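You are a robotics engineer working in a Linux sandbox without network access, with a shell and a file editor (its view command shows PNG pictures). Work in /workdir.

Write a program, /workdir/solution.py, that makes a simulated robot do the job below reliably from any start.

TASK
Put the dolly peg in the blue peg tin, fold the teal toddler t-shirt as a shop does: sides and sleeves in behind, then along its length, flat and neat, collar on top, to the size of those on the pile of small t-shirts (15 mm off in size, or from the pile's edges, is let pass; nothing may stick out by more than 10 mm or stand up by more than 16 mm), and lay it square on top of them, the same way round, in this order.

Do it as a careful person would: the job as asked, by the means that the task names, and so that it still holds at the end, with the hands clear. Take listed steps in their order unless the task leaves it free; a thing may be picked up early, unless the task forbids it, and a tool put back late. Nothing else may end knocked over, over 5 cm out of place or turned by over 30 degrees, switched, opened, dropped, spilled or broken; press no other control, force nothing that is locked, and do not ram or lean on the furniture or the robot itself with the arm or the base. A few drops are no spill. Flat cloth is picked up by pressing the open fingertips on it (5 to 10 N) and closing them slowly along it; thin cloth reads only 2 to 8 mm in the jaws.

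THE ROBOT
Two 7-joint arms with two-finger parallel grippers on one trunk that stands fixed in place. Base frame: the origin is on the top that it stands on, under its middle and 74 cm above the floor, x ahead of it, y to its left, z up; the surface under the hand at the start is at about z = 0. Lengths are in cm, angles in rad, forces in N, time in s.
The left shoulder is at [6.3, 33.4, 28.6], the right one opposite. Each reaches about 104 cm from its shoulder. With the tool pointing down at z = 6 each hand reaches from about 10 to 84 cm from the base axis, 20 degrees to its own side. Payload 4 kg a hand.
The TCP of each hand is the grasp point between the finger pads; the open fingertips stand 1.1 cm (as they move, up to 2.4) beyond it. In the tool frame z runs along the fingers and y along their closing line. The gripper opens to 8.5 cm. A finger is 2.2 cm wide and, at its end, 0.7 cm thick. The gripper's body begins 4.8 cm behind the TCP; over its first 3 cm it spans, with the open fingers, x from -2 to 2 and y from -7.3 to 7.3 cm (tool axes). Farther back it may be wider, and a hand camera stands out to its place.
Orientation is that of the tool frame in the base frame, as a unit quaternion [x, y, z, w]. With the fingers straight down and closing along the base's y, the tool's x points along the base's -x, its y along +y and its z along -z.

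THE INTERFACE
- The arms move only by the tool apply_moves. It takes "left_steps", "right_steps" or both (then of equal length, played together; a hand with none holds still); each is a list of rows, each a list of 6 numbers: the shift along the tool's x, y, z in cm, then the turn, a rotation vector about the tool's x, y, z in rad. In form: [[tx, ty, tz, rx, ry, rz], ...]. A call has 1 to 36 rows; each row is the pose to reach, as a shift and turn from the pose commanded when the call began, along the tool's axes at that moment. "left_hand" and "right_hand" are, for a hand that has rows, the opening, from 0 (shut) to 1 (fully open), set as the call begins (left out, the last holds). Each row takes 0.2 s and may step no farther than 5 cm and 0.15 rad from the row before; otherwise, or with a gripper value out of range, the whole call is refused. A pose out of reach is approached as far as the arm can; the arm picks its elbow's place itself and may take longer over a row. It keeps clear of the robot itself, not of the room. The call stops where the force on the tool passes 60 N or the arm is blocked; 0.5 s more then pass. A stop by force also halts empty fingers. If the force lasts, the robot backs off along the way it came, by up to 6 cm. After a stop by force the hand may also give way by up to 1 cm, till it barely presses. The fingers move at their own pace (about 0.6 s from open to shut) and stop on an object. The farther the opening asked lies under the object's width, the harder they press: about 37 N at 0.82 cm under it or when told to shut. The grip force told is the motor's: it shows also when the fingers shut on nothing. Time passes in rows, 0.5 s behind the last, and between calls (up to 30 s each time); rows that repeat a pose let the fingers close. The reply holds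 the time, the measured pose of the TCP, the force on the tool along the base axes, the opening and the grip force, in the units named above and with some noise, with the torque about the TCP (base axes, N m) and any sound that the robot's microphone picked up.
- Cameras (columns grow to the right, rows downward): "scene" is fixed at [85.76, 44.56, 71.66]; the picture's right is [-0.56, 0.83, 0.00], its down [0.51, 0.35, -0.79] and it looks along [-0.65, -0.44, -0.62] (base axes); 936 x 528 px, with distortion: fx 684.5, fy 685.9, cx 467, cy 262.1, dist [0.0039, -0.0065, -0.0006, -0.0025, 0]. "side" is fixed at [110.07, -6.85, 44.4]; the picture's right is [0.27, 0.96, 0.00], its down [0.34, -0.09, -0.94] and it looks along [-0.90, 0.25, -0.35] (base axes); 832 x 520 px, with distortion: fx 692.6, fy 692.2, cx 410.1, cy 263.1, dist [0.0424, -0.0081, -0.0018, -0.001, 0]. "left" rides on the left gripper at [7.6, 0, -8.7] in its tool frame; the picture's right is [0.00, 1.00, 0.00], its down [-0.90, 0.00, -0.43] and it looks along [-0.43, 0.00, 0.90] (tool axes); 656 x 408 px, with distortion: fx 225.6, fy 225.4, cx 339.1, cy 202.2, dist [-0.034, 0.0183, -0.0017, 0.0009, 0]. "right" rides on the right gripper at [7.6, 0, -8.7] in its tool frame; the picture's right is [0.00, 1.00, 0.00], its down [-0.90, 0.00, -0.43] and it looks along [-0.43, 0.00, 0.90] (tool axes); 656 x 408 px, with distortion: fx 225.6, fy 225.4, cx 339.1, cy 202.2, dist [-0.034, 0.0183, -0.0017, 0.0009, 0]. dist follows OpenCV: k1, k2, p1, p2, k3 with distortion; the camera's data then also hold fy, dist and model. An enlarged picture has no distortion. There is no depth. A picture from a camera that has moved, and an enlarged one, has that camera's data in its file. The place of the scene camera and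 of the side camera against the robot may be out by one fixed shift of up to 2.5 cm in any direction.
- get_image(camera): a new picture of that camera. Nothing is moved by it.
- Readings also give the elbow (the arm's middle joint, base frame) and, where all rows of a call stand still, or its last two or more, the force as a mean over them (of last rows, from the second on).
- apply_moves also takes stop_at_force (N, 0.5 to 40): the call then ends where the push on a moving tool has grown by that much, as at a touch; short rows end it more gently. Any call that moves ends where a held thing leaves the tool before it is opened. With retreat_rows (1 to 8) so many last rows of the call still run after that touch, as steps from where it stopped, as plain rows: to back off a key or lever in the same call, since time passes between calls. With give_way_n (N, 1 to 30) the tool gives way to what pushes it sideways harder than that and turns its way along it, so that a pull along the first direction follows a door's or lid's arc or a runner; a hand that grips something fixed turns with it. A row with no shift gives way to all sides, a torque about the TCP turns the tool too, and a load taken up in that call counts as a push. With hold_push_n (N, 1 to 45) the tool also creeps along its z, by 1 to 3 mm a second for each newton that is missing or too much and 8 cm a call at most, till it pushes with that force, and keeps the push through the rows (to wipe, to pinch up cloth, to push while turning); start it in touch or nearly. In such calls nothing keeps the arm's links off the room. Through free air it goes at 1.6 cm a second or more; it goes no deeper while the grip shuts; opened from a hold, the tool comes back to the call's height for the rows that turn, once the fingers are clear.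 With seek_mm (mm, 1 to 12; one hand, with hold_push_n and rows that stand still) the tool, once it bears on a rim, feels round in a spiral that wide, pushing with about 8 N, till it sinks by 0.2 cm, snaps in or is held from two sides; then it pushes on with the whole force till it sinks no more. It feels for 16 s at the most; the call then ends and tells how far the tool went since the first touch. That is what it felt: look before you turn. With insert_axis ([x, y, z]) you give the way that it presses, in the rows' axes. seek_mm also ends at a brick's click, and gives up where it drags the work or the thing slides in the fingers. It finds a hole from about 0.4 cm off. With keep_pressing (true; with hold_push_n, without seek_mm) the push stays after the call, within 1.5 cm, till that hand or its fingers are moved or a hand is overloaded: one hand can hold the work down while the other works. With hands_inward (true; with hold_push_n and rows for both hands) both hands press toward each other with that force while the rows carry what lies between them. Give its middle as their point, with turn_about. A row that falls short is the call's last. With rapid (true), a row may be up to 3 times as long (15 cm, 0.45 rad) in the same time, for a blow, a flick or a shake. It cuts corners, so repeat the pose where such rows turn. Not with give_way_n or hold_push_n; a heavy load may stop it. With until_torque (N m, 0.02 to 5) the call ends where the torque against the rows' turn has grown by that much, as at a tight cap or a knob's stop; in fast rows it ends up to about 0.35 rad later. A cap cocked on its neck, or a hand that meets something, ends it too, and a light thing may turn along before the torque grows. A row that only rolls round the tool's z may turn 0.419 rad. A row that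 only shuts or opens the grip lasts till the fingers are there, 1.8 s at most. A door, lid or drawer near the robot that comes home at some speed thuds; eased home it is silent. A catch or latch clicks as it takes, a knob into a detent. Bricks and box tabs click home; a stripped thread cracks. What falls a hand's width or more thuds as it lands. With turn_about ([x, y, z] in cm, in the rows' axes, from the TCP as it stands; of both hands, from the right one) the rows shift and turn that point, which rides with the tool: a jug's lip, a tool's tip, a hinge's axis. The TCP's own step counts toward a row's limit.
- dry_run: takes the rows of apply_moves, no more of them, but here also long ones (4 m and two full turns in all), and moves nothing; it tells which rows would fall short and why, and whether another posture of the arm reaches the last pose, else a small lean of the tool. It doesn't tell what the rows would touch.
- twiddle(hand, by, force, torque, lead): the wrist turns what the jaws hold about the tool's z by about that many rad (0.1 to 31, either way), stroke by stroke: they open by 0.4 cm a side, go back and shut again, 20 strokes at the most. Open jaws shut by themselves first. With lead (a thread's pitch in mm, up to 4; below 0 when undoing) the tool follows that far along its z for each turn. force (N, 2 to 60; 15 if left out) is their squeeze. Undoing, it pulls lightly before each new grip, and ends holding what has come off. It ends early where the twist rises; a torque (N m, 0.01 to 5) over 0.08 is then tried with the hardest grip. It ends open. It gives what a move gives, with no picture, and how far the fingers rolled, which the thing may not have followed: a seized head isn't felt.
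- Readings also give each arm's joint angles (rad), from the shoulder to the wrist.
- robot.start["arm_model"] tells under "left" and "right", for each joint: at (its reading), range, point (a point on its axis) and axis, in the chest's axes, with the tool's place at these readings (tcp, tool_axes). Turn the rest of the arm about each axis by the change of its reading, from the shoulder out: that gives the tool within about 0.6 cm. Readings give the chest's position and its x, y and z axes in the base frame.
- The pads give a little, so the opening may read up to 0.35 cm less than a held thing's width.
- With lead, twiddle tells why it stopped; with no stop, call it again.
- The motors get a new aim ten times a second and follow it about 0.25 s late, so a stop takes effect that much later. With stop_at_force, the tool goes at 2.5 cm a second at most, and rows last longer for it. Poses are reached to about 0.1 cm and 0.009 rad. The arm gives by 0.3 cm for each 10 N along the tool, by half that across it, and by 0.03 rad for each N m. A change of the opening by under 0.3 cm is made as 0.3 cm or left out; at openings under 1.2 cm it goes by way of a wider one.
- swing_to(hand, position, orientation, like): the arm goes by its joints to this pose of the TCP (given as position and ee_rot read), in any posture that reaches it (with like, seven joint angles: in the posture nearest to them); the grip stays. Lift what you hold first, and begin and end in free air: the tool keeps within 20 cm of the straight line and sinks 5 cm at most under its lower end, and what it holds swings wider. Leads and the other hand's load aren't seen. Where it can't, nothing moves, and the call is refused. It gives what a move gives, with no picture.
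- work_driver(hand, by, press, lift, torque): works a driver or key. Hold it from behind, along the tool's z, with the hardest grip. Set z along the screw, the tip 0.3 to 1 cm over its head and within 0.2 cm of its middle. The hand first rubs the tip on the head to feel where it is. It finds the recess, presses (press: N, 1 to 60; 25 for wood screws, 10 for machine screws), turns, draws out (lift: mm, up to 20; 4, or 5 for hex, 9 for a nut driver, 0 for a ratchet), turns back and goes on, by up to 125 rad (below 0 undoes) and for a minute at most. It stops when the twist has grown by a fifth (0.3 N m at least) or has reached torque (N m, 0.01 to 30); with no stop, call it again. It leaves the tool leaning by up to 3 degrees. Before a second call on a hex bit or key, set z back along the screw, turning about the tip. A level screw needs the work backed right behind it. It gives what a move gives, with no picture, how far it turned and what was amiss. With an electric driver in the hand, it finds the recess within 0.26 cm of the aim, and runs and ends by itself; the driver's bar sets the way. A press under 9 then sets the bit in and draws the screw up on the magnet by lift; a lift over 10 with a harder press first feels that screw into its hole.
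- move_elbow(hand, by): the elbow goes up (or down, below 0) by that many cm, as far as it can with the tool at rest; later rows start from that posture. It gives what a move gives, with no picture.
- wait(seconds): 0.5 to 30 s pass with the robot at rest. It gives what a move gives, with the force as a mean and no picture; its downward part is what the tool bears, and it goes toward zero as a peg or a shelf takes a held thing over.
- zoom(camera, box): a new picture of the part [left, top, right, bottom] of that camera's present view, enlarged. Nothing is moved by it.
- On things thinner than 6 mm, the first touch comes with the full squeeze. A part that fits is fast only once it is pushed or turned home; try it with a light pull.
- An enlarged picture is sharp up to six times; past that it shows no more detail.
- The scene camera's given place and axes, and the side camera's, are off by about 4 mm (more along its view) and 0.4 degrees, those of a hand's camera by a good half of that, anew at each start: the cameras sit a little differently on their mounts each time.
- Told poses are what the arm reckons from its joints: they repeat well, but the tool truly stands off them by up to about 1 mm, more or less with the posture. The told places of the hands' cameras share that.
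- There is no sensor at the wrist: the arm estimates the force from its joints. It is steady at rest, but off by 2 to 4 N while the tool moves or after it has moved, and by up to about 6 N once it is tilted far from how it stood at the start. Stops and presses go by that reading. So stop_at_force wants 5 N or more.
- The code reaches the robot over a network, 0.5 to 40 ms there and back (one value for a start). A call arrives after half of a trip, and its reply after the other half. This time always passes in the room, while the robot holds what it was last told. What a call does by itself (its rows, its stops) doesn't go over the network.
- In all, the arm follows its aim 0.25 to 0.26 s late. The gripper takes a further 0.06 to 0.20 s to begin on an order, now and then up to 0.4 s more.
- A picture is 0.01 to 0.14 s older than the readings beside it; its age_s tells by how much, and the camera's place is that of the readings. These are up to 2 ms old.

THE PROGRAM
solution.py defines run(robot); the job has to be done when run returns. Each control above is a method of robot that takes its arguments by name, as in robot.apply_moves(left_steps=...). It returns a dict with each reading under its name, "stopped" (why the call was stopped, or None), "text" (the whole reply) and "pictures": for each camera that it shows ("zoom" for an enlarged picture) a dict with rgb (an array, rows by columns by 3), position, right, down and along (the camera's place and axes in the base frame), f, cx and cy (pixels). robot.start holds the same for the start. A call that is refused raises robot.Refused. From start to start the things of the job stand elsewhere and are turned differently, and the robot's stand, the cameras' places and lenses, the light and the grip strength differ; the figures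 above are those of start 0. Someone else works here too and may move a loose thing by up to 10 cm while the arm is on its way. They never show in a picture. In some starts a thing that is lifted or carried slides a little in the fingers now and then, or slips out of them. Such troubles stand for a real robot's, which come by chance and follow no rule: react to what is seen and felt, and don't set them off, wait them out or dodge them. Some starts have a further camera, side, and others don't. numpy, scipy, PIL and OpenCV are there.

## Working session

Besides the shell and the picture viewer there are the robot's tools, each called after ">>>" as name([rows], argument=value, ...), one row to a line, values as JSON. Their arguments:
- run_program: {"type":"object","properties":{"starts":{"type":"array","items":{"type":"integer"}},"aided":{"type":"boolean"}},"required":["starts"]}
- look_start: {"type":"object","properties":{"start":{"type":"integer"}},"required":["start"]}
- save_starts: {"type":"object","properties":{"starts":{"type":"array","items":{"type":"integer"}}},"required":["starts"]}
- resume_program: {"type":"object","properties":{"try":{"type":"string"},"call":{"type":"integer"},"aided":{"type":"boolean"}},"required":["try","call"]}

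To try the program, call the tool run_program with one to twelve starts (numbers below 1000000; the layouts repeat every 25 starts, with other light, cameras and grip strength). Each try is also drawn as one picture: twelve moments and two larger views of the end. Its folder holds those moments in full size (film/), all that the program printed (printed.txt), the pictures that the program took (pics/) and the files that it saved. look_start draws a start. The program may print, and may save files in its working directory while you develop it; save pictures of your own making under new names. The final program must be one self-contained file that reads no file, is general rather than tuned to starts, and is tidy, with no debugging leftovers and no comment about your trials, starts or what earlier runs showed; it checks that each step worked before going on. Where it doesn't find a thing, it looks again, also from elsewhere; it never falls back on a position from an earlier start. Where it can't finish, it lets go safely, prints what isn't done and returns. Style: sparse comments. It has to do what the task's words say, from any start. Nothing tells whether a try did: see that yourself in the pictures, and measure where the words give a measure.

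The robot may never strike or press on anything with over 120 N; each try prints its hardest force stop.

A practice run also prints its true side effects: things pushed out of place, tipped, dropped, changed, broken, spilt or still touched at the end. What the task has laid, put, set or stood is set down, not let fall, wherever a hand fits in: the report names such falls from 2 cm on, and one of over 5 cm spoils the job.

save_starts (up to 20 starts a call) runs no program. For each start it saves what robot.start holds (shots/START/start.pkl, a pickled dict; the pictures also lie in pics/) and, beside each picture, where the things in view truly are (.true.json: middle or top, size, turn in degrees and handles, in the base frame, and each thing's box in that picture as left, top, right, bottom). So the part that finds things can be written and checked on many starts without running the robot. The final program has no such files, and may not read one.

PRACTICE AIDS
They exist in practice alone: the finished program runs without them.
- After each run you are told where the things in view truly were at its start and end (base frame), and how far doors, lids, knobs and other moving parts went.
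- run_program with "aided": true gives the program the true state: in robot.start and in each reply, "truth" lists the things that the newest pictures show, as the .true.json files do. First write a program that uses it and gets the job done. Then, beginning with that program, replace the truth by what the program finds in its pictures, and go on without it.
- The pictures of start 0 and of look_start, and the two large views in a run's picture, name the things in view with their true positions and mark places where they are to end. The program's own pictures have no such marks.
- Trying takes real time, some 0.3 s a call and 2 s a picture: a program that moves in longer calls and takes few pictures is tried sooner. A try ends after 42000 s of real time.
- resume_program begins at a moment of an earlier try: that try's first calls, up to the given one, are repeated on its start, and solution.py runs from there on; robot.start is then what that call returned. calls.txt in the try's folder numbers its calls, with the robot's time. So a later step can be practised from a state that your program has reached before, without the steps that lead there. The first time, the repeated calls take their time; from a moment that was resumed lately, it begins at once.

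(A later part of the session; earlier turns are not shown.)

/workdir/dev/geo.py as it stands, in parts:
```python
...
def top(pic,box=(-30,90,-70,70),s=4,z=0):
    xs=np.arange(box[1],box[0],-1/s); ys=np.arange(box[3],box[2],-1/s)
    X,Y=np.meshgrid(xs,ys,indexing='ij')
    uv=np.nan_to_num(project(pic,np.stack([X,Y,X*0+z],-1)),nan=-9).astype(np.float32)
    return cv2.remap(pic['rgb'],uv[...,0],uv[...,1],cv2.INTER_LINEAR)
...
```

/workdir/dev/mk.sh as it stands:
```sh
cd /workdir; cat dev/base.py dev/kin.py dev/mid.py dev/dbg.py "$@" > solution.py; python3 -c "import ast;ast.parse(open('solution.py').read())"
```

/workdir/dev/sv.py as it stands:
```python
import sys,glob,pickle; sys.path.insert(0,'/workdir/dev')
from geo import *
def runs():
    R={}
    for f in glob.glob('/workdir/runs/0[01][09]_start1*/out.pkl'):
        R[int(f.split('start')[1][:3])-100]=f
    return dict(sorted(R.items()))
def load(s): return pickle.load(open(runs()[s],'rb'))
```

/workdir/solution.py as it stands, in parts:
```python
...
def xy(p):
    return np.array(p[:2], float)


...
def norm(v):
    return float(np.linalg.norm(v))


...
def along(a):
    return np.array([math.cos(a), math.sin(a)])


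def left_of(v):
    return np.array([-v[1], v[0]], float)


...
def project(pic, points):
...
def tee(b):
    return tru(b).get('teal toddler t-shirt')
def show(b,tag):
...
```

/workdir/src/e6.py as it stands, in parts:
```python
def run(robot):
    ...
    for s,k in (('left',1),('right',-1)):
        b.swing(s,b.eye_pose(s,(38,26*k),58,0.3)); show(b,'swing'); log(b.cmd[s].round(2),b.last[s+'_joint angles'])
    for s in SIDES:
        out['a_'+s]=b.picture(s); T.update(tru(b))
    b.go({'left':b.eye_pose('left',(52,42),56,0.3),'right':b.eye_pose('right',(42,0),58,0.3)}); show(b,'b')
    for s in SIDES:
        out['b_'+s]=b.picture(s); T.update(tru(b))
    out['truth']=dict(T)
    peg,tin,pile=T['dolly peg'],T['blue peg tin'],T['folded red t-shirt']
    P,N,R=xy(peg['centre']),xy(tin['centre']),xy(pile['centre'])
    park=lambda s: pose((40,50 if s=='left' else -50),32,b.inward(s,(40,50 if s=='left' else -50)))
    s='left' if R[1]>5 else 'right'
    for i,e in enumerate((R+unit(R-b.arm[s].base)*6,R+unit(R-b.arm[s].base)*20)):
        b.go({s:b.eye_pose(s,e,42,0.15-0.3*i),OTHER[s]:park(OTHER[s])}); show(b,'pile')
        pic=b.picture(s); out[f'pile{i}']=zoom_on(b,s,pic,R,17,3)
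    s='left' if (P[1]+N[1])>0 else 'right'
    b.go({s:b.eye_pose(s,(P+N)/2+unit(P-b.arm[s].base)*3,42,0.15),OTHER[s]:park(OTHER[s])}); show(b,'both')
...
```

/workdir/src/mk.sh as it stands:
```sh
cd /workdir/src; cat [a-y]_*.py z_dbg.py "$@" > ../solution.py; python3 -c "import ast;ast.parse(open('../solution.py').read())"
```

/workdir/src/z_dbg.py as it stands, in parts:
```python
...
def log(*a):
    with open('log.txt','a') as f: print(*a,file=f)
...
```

View /workdir/v/s.jpg

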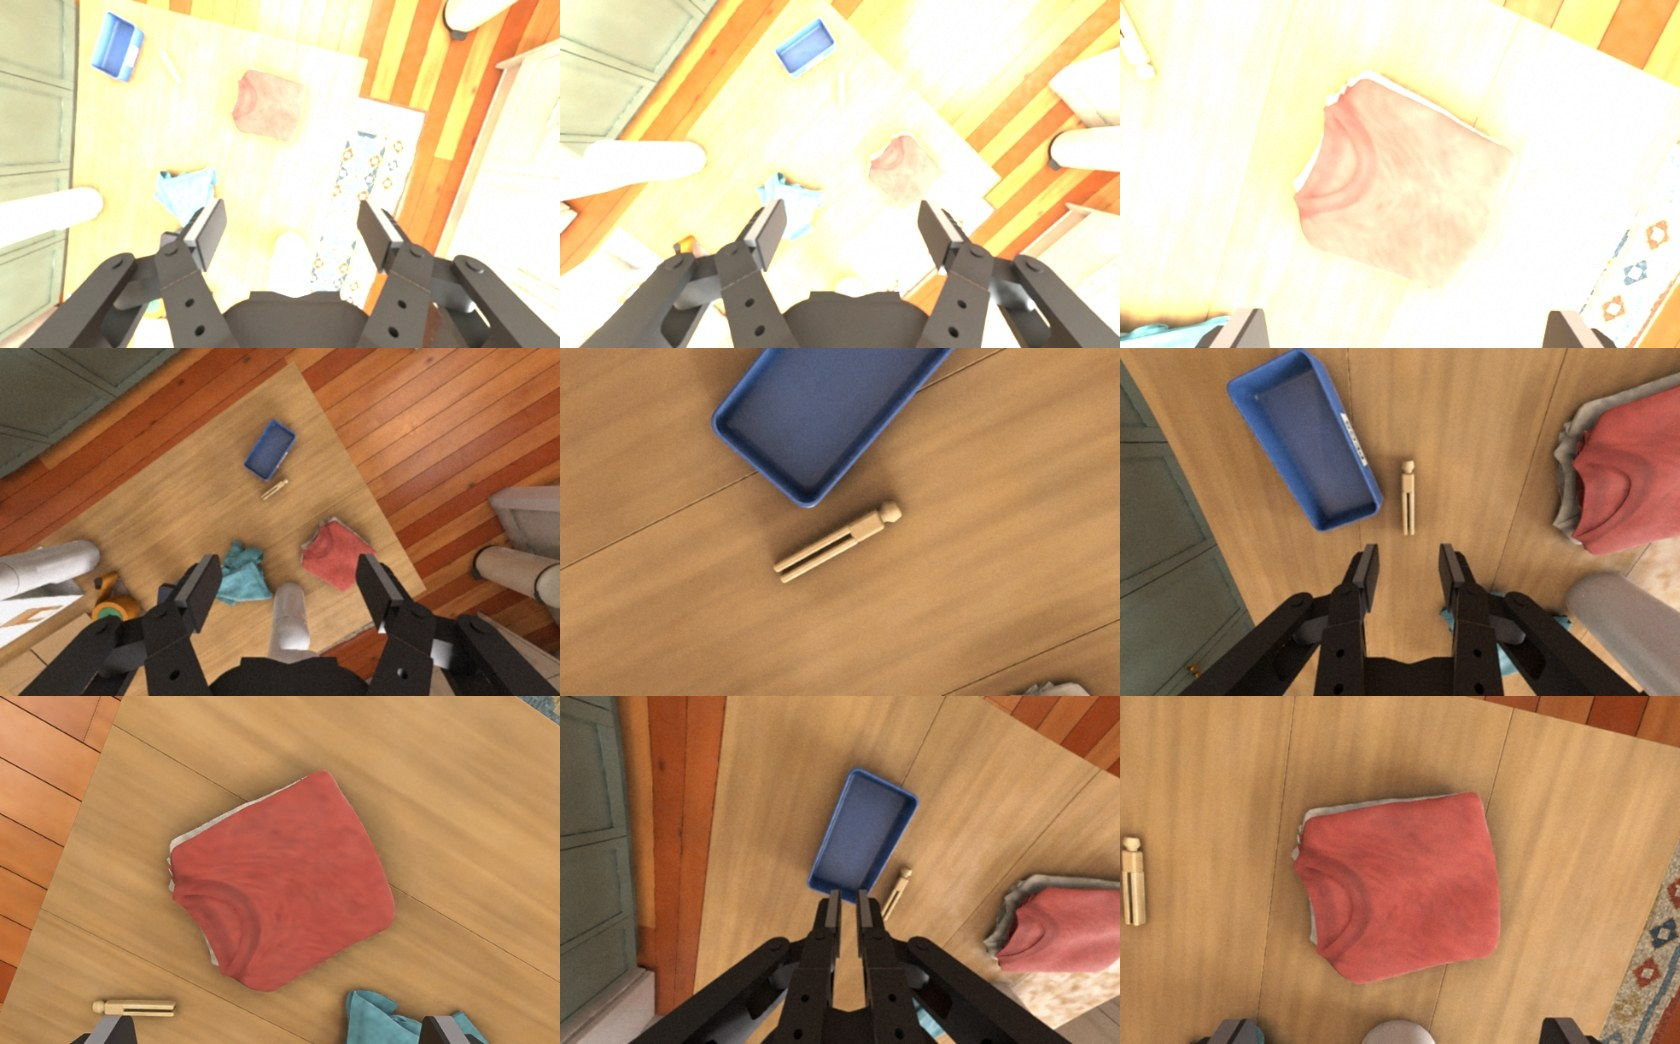

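```bash
cd /workdir; cat > /tmp/a.py <<'E'
import sys; sys.path.insert(0,'/workdir/dev')
from sv import *
ims=[]
for s in (0,1,2,8,9,13,17,20,24,15):
  o=load(s); box=(-15,85,-70,70); k=2.8
  for c in ('a_left','a_right'):
    a=top(o[c],box,k).astype(np.float32)
    f=cv2.GaussianBlur(a,(0,0),1.5)+2
    u=np.log(f[...,1]/f[...,0]); v=np.log(f[...,2]/f[...,1])
    X,Y=np.meshgrid(np.arange(85,-15,-1/k),np.arange(70,-70,-1/k),indexing='ij')
    m=(X>15)&(X<45)&(abs(Y)<20)&(u<-.05)&(v<-.15)&(f[...,1]>40)
    u0,v0=np.median(u[m]),np.median(v[m]); print(s,c,round(u0,2),round(v0,2))
    im=np.stack([128+(v-v0)*500,128+(u-u0)*1000,128+(u-u0)*1000],-1).clip(0,255).astype(np.uint8)
    cv2.putText(im,str(s),(3,16),0,.6,(0,255,255),2); ims.append(im)
cv2.imwrite('/workdir/v/s.jpg',np.vstack([np.hstack(ims[i:i+4]) for i in range(0,20,4)]),[1,88])
E
python3 /tmp/a.py | tr '\n' ';'
```

```text
0 a_left -0.28 -0.46;0 a_right -0.27 -0.48;1 a_left -0.26 -0.44;1 a_right -0.23 -0.44;2 a_left -0.28 -0.45;2 a_right -0.29 -0.43;8 a_left -0.2 -0.39;8 a_right -0.26 -0.46;9 a_left -0.3 -0.44;9 a_right -0.25 -0.39;13 a_left -0.26 -0.42;13 a_right -0.23 -0.43;17 a_left -0.19 -0.39;17 a_right -0.27 -0.43;20 a_left -0.17 -0.31;20 a_right -0.17 -0.31;24 a_left -0.26 -0.44;24 a_right -0.24 -0.42;15 a_left -0.22 -0.41;15 a_right -0.11 -0.18;
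```

View /workdir/v/s.jpg

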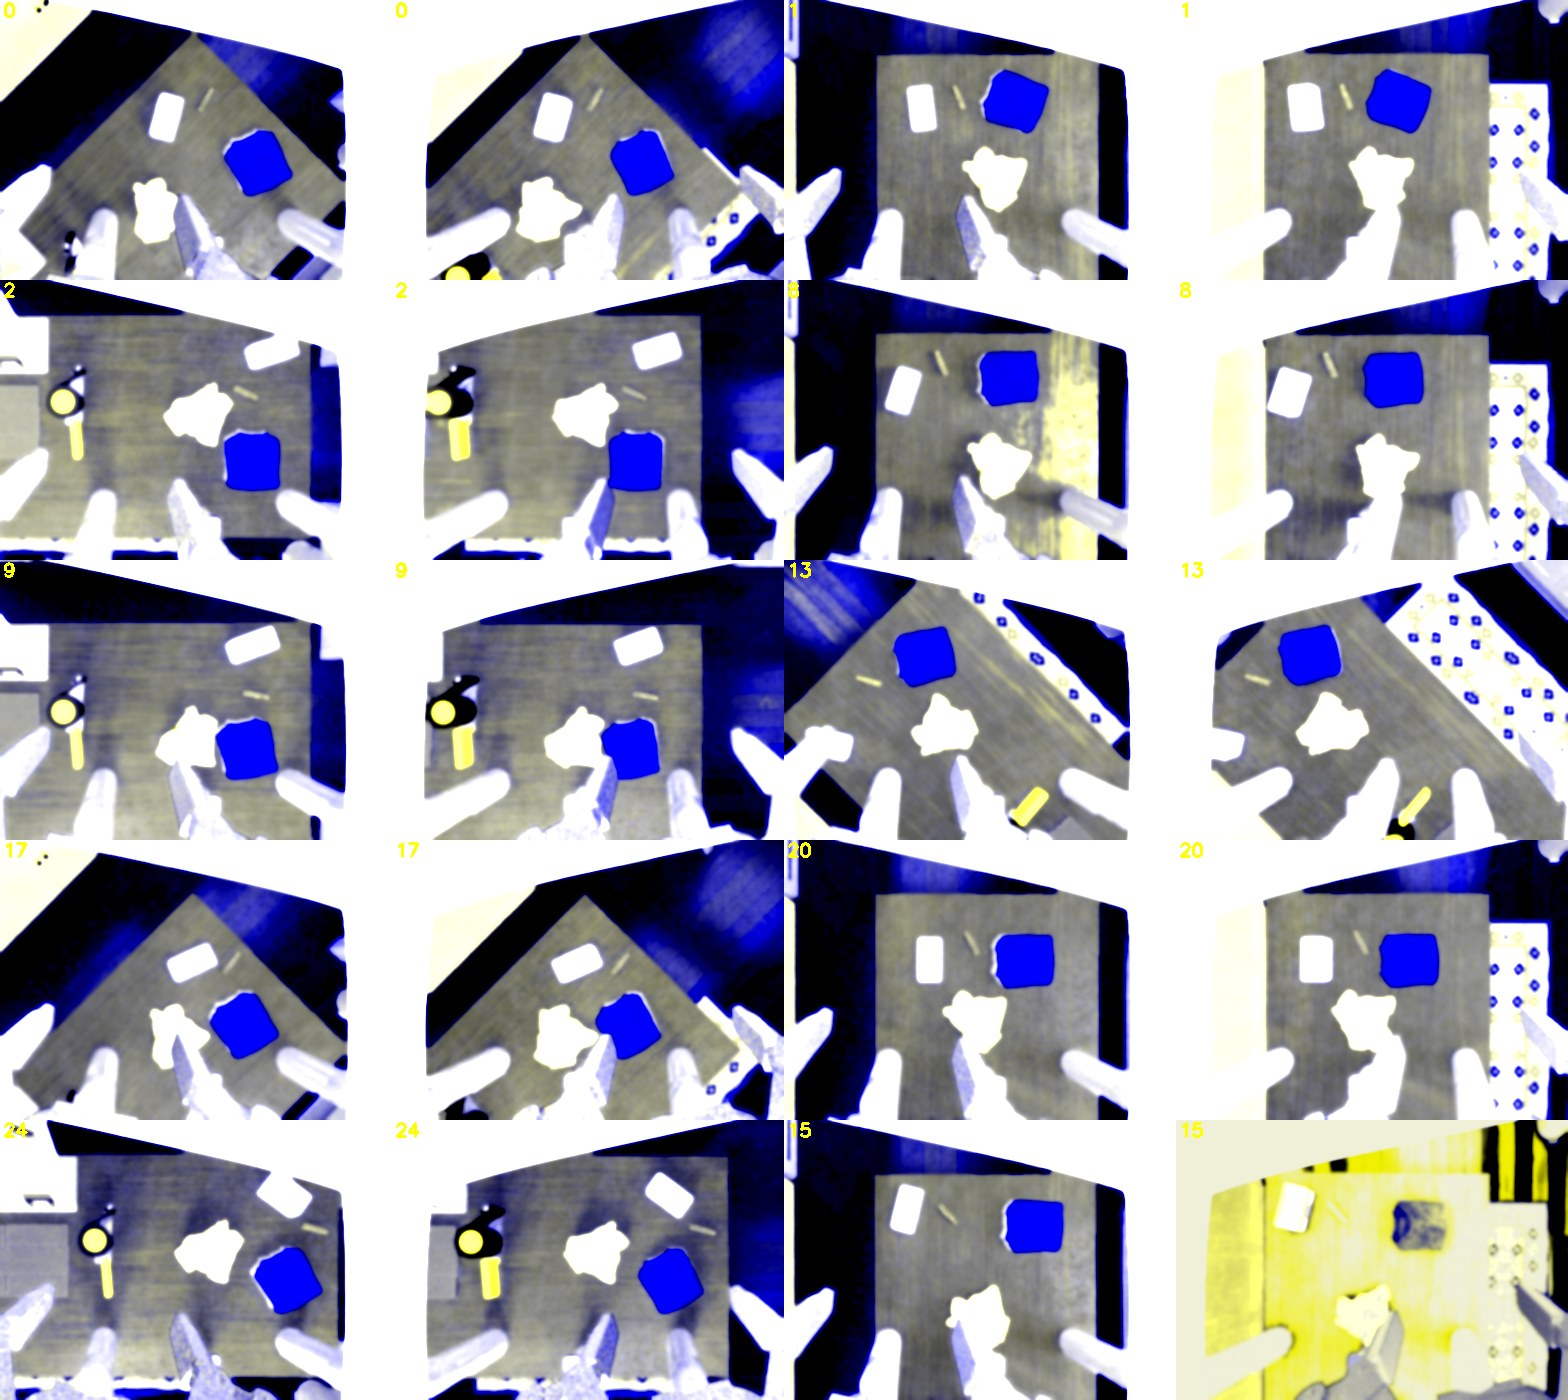

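```bash
cd /workdir; cat > src/b_see.py <<'E'


class Grid:
    """A patch of the level plane as seen from above: rows run along -x, columns along -y."""

    def __init__(self, centre, half, scale):
        self.scale = scale
        self.corner = xy(centre) + half
        self.shape = tuple(np.broadcast_to(np.round(2 * np.asarray(half) * scale).astype(int), 2))

    def places(self, cells):
        return self.corner - (np.asarray(cells) + 0.5) / self.scale

    def cells(self, places):
        return (self.corner - np.asarray(places)) * self.scale - 0.5

    def all_places(self):
        return self.places(np.moveaxis(np.indices(self.shape), 0, -1))

    def sample(self, field, places, outside=0.0):
        cells = np.moveaxis(self.cells(places), -1, 0)
        return ndimage.map_coordinates(field, cells, order=1, cval=outside, output=float)

    def disc(self, radius):
        n = 2 * max(1, round(radius * self.scale)) + 1
        return cv2.getStructuringElement(cv2.MORPH_ELLIPSE, (n, n))

    def opened(self, mask, radius):
        return cv2.morphologyEx(mask.astype(np.uint8), cv2.MORPH_OPEN, self.disc(radius)) > 0

    def closed(self, mask, radius):
        return cv2.morphologyEx(mask.astype(np.uint8), cv2.MORPH_CLOSE, self.disc(radius)) > 0

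    def depth(self, mask):
        """Distance to the mask's edge, above zero inside it."""
        return (ndimage.distance_transform_edt(mask) - ndimage.distance_transform_edt(~mask) - np.where(mask, 0.5, -0.5)) / self.scale

    def blobs(self, mask, least):
        labels, n = ndimage.label(mask)
        sizes = np.bincount(labels.ravel(), minlength=n + 1)[1:] / self.scale ** 2
        return [ndimage.binary_fill_holes(labels == i + 1) for i in np.argsort(-sizes) if sizes[i] >= least]

    def area(self, mask):
        return mask.sum() / self.scale ** 2

    def outline(self, mask):
        found = cv2.findContours(mask.astype(np.uint8), cv2.RETR_EXTERNAL, cv2.CHAIN_APPROX_NONE)[0]
        return self.places(max(found, key=len)[:, 0, ::-1])

    def filled(self, polygon):
        mask = np.zeros(self.shape, np.uint8)
        return cv2.fillPoly(mask, [np.round(self.cells(polygon)[:, ::-1] * 16).astype(np.int32)], 1, shift=4) > 0


def tints(rgb):
    """Green against red, and blue against green."""
    f = np.log(rgb.astype(np.float32) + 2)
    return f[..., 1] - f[..., 0], f[..., 2] - f[..., 1]


class View:
    """A picture laid onto a grid at height z; its tints are told against the table's."""

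    def __init__(self, pic, grid, z, table):
        self.grid, self.eye = grid, np.asarray(pic["position"], float)
        places = grid.all_places()
        uv = np.nan_to_num(project(pic, np.dstack([places, np.full(grid.shape, z)])), nan=-9).astype(np.float32)
        h, w = pic["rgb"].shape[:2]
        self.seen = (uv[..., 0] > 1) & (uv[..., 0] < w - 2) & (uv[..., 1] > 1) & (uv[..., 1] < h - 2)
        self.rgb = cv2.remap(np.asarray(pic["rgb"], np.float32), uv[..., 0], uv[..., 1], cv2.INTER_LINEAR)
        soft = cv2.GaussianBlur(self.rgb, (0, 0), 1.0)
        u, v = tints(soft)
        self.u, self.v, self.light = u - table[0], v - table[1], soft[..., 1] / table[2]
        self.clipped = soft[..., 0] > 247

    def table(self):
        return self.seen & (self.u > -0.075) & ((self.u < 0.1) | self.clipped & (self.u < 0.25)) & (np.abs(self.v) < 0.17)

    def teal(self):
        return self.seen & (self.u > 0.42) & (self.v > 0.25) & (self.v < 0.68) & (self.light > 0.2)

    def blue(self):
        return self.seen & (self.u > 0.3) & (self.v > 0.7)

    def red(self):
        return self.seen & (self.u < -0.2) & (self.v > 0.2)


def table_colour(pic):
    """The commonest wood colour of the top ahead of the robot, and how much of it is washed out."""
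    rgb = View(pic, Grid((32, 0), np.array([22, 30]), 2), 0, (0, 0, 1)).rgb.reshape(-1, 3)
    u, v = tints(rgb)
    wood = (rgb[:, 1] > 40) & (u < 0.02) & (u > -0.45) & (v < -0.1)
    if wood.sum() < 200:
        return (-0.25, -0.43, 130.0), 1.0
    return (np.median(u[wood]), np.median(v[wood]), np.median(rgb[wood, 1])), float(np.mean(rgb[:, 1] > 245))
E
cat > /tmp/a.py <<'E'
import sys; sys.path.insert(0,'/workdir/dev'); sys.path.insert(0,'/workdir')
from sv import runs,load
from solution import *
G=Grid((35,0),np.array([45,70]),2)
P=G.all_places()
half=[(14.5,0),(14.5,22),(18,21.5),(21.5,28.5),(14.5,34),(6,37)]
T=np.array(half+[(-x,y) for x,y in half[::-1]])-[0,18.5]
def dense(poly):
    return np.vstack([np.linspace(a,b,int(norm(b-a)/1.5)+2) for a,b in zip(poly,np.roll(poly,-1,0))])
def inner(poly):
    d=dense(poly); return np.vstack([d,d[::3]*.66,d[::5]*.33])
shapes={'T':inner(T),'H':inner(np.array([(9,0),(9,36)]+[(-x,y) for x,y in half[::-1]])-[0,18.5])}
shapes['H2']=shapes['H']*[-1,1]
ims=[];FREE={}
for s in runs():
    o=load(s); free=np.zeros(G.shape,bool); tin=free.copy()
    for k in ('a_left','a_right','b_left','b_right'):
        col,wash=table_colour(o[k])
        if wash>.3: continue
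        v=View(o[k],G,0,col); free|=G.opened(v.table()|v.teal(),1); tin|=G.opened(v.blue(),1)
    tt=o['truth']['blue peg tin']; tin=(np.linalg.norm(P-xy(tt['centre']),axis=2)<9.5)
    tee_=o['truth']['teal toddler t-shirt']; free|=np.linalg.norm(P-xy(tee_['centre']),axis=2)<7
    free=G.closed(free,1)
    for c,r in (((0,0),6),((6,33),6),((6,-33),6)): free&=np.linalg.norm(P-c,axis=2)>r
    free&=P[...,0]>0
    free=G.opened(free,3); FREE[s]=free
    txt='';im=np.dstack([free*160]*3).astype(np.uint8); im=cv2.resize(im,None,fx=1.4,fy=1.4)
    for name,fr,col in (('T',free,(0,0,255)),('T',free|tin,(0,255,0)),('H',free,(255,0,0))):
        D=G.depth(fr); best=(-99,)
        C=P[::2,::2].reshape(-1,2); C=C[(C[:,0]>10)&(C[:,0]<55)&(abs(C[:,1])<35)]; C=C[G.sample(D,C)>5]
        for e in np.arange(0,360,10):
          for nm in ([name] if name=='T' else ['H','H2']):
            a=along(math.radians(e)); S=shapes[nm][:,1:]*a+shapes[nm][:,:1]*left_of(a)
            cl=G.sample(D,C[:,None]+S,-9).min(1); i=cl.argmax()
            if cl[i]>best[0]: best=(cl[i],e,C[i],C[i]+S[:len(S)*2//3])
        txt+=f' | {name} {best[0]:5.1f} e={best[1]:3d} {best[2].round()}'
        for q in G.cells(best[3])*1.4: cv2.circle(im,(int(q[1]),int(q[0])),1,col,-1)
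    print(s,txt,'pile',o['truth']['folded red t-shirt']['yaw']+90)
    cv2.putText(im,str(s),(3,16),0,.6,(0,255,255),2); ims.append(im)
cv2.imwrite('/workdir/v/s.jpg',np.vstack([np.hstack(ims[i:i+4]) for i in range(0,24,4)]),[1,88])
import pickle; pickle.dump(FREE,open('/workdir/v/free.pkl','wb'))
E
sh src/mk.sh e6.py; time python3 /tmp/a.py
```

```text
0  | T  -0.8 e= 90 [21. 12.] | T   5.1 e= 20 [28. 11.] | H   2.3 e=110 [17.  9.] pile 25.0
1  | T   2.0 e= 80 [24. -0.] | T   4.3 e= 50 [30. 13.] | H   4.7 e= 70 [27. -3.] pile 69.0
2  | T  10.4 e=340 [42. 12.] | T  10.4 e=340 [42. 12.] | H  13.2 e=340 [40. 10.] pile -1.0
3  | T   1.4 e=110 [26. 13.] | T   4.0 e= 20 [27. 14.] | H   3.0 e=230 [22. 21.] pile 22.0
4  | T   2.4 e= 40 [27. 12.] | T   3.1 e=190 [31. 15.] | H   3.6 e=220 [29.  7.] pile 102.0
5  | T   0.5 e=150 [26. 16.] | T   1.1 e=150 [27. 14.] | H   1.8 e=140 [27. 17.] pile 31.0
6  | T   2.6 e=300 [25. 10.] | T   4.8 e=190 [34. 14.] | H   4.2 e=310 [28. 14.] pile 75.0
7  | T  -0.8 e=230 [23. 19.] | T   2.5 e=150 [29. 10.] | H   1.2 e=230 [20. 19.] pile 36.0
8  | T   2.6 e=300 [25. 12.] | T   3.7 e= 50 [29. 13.] | H   5.3 e= 80 [27.  3.] pile 94.0
9  | T   7.2 e=340 [36. 14.] | T   7.5 e=350 [36. 15.] | H   8.7 e=340 [34. 12.] pile 11.0
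10  | T   1.0 e=230 [25. 14.] | T   2.6 e=150 [29. 10.] | H   2.4 e= 80 [21. 15.] pile 61.0
11  | T   3.6 e= 70 [25. -4.] | T   5.1 e= 70 [28. -9.] | H   5.8 e= 70 [21. -4.] pile 68.0
12  | T   8.6 e=340 [43.  3.] | T   9.0 e=350 [44.  1.] | H  13.0 e=  0 [38.  7.] pile 31.0
13  | T   4.9 e= 60 [27. -5.] | T   4.9 e= 60 [27. -5.] | H   7.5 e=290 [30.  3.] pile 103.0
14  | T   1.5 e=230 [25. 17.] | T   4.3 e= 20 [27. 13.] | H   4.0 e= 50 [28. 15.] pile 40.0
15  | T   4.8 e=300 [27. 10.] | T   6.5 e=190 [34. 12.] | H   5.8 e=130 [25. 10.] pile 89.0
16  | T   2.0 e= 20 [25. 16.] | T   2.3 e=150 [28. 17.] | H   3.3 e= 20 [24. 18.] pile 60.0
17  | T  -0.1 e=230 [23. 18.] | T   1.8 e=150 [28. 12.] | H   1.6 e=230 [20. 19.] pile 31.0
19  | T   4.3 e= 20 [27. 12.] | T   5.0 e=150 [32. 10.] | H   4.9 e=320 [26. 11.] pile 10.0
20  | T  -0.2 e=300 [22.  8.] | T   3.8 e=190 [32. 15.] | H   2.2 e=290 [18.  8.] pile 92.0
21  | T   8.7 e=350 [38.  9.] | T   9.9 e=350 [39.  8.] | H  11.1 e= 10 [38. 14.] pile -11.0
22  | T   9.8 e=190 [36.  5.] | T  11.5 e=  0 [37. -1.] | H  11.8 e=180 [37. 10.] pile -4.0
23  | T   4.1 e=120 [28. 13.] | T   5.3 e=200 [34. 13.] | H   5.8 e= 80 [28.  3.] pile 92.0
24  | T   8.6 e=340 [43.  4.] | T   8.7 e=340 [44.  3.] | H  12.3 e=350 [41.  8.] pile 29.0
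real	0m37.914s
user	0m37.448s
sys	0m0.590s
```

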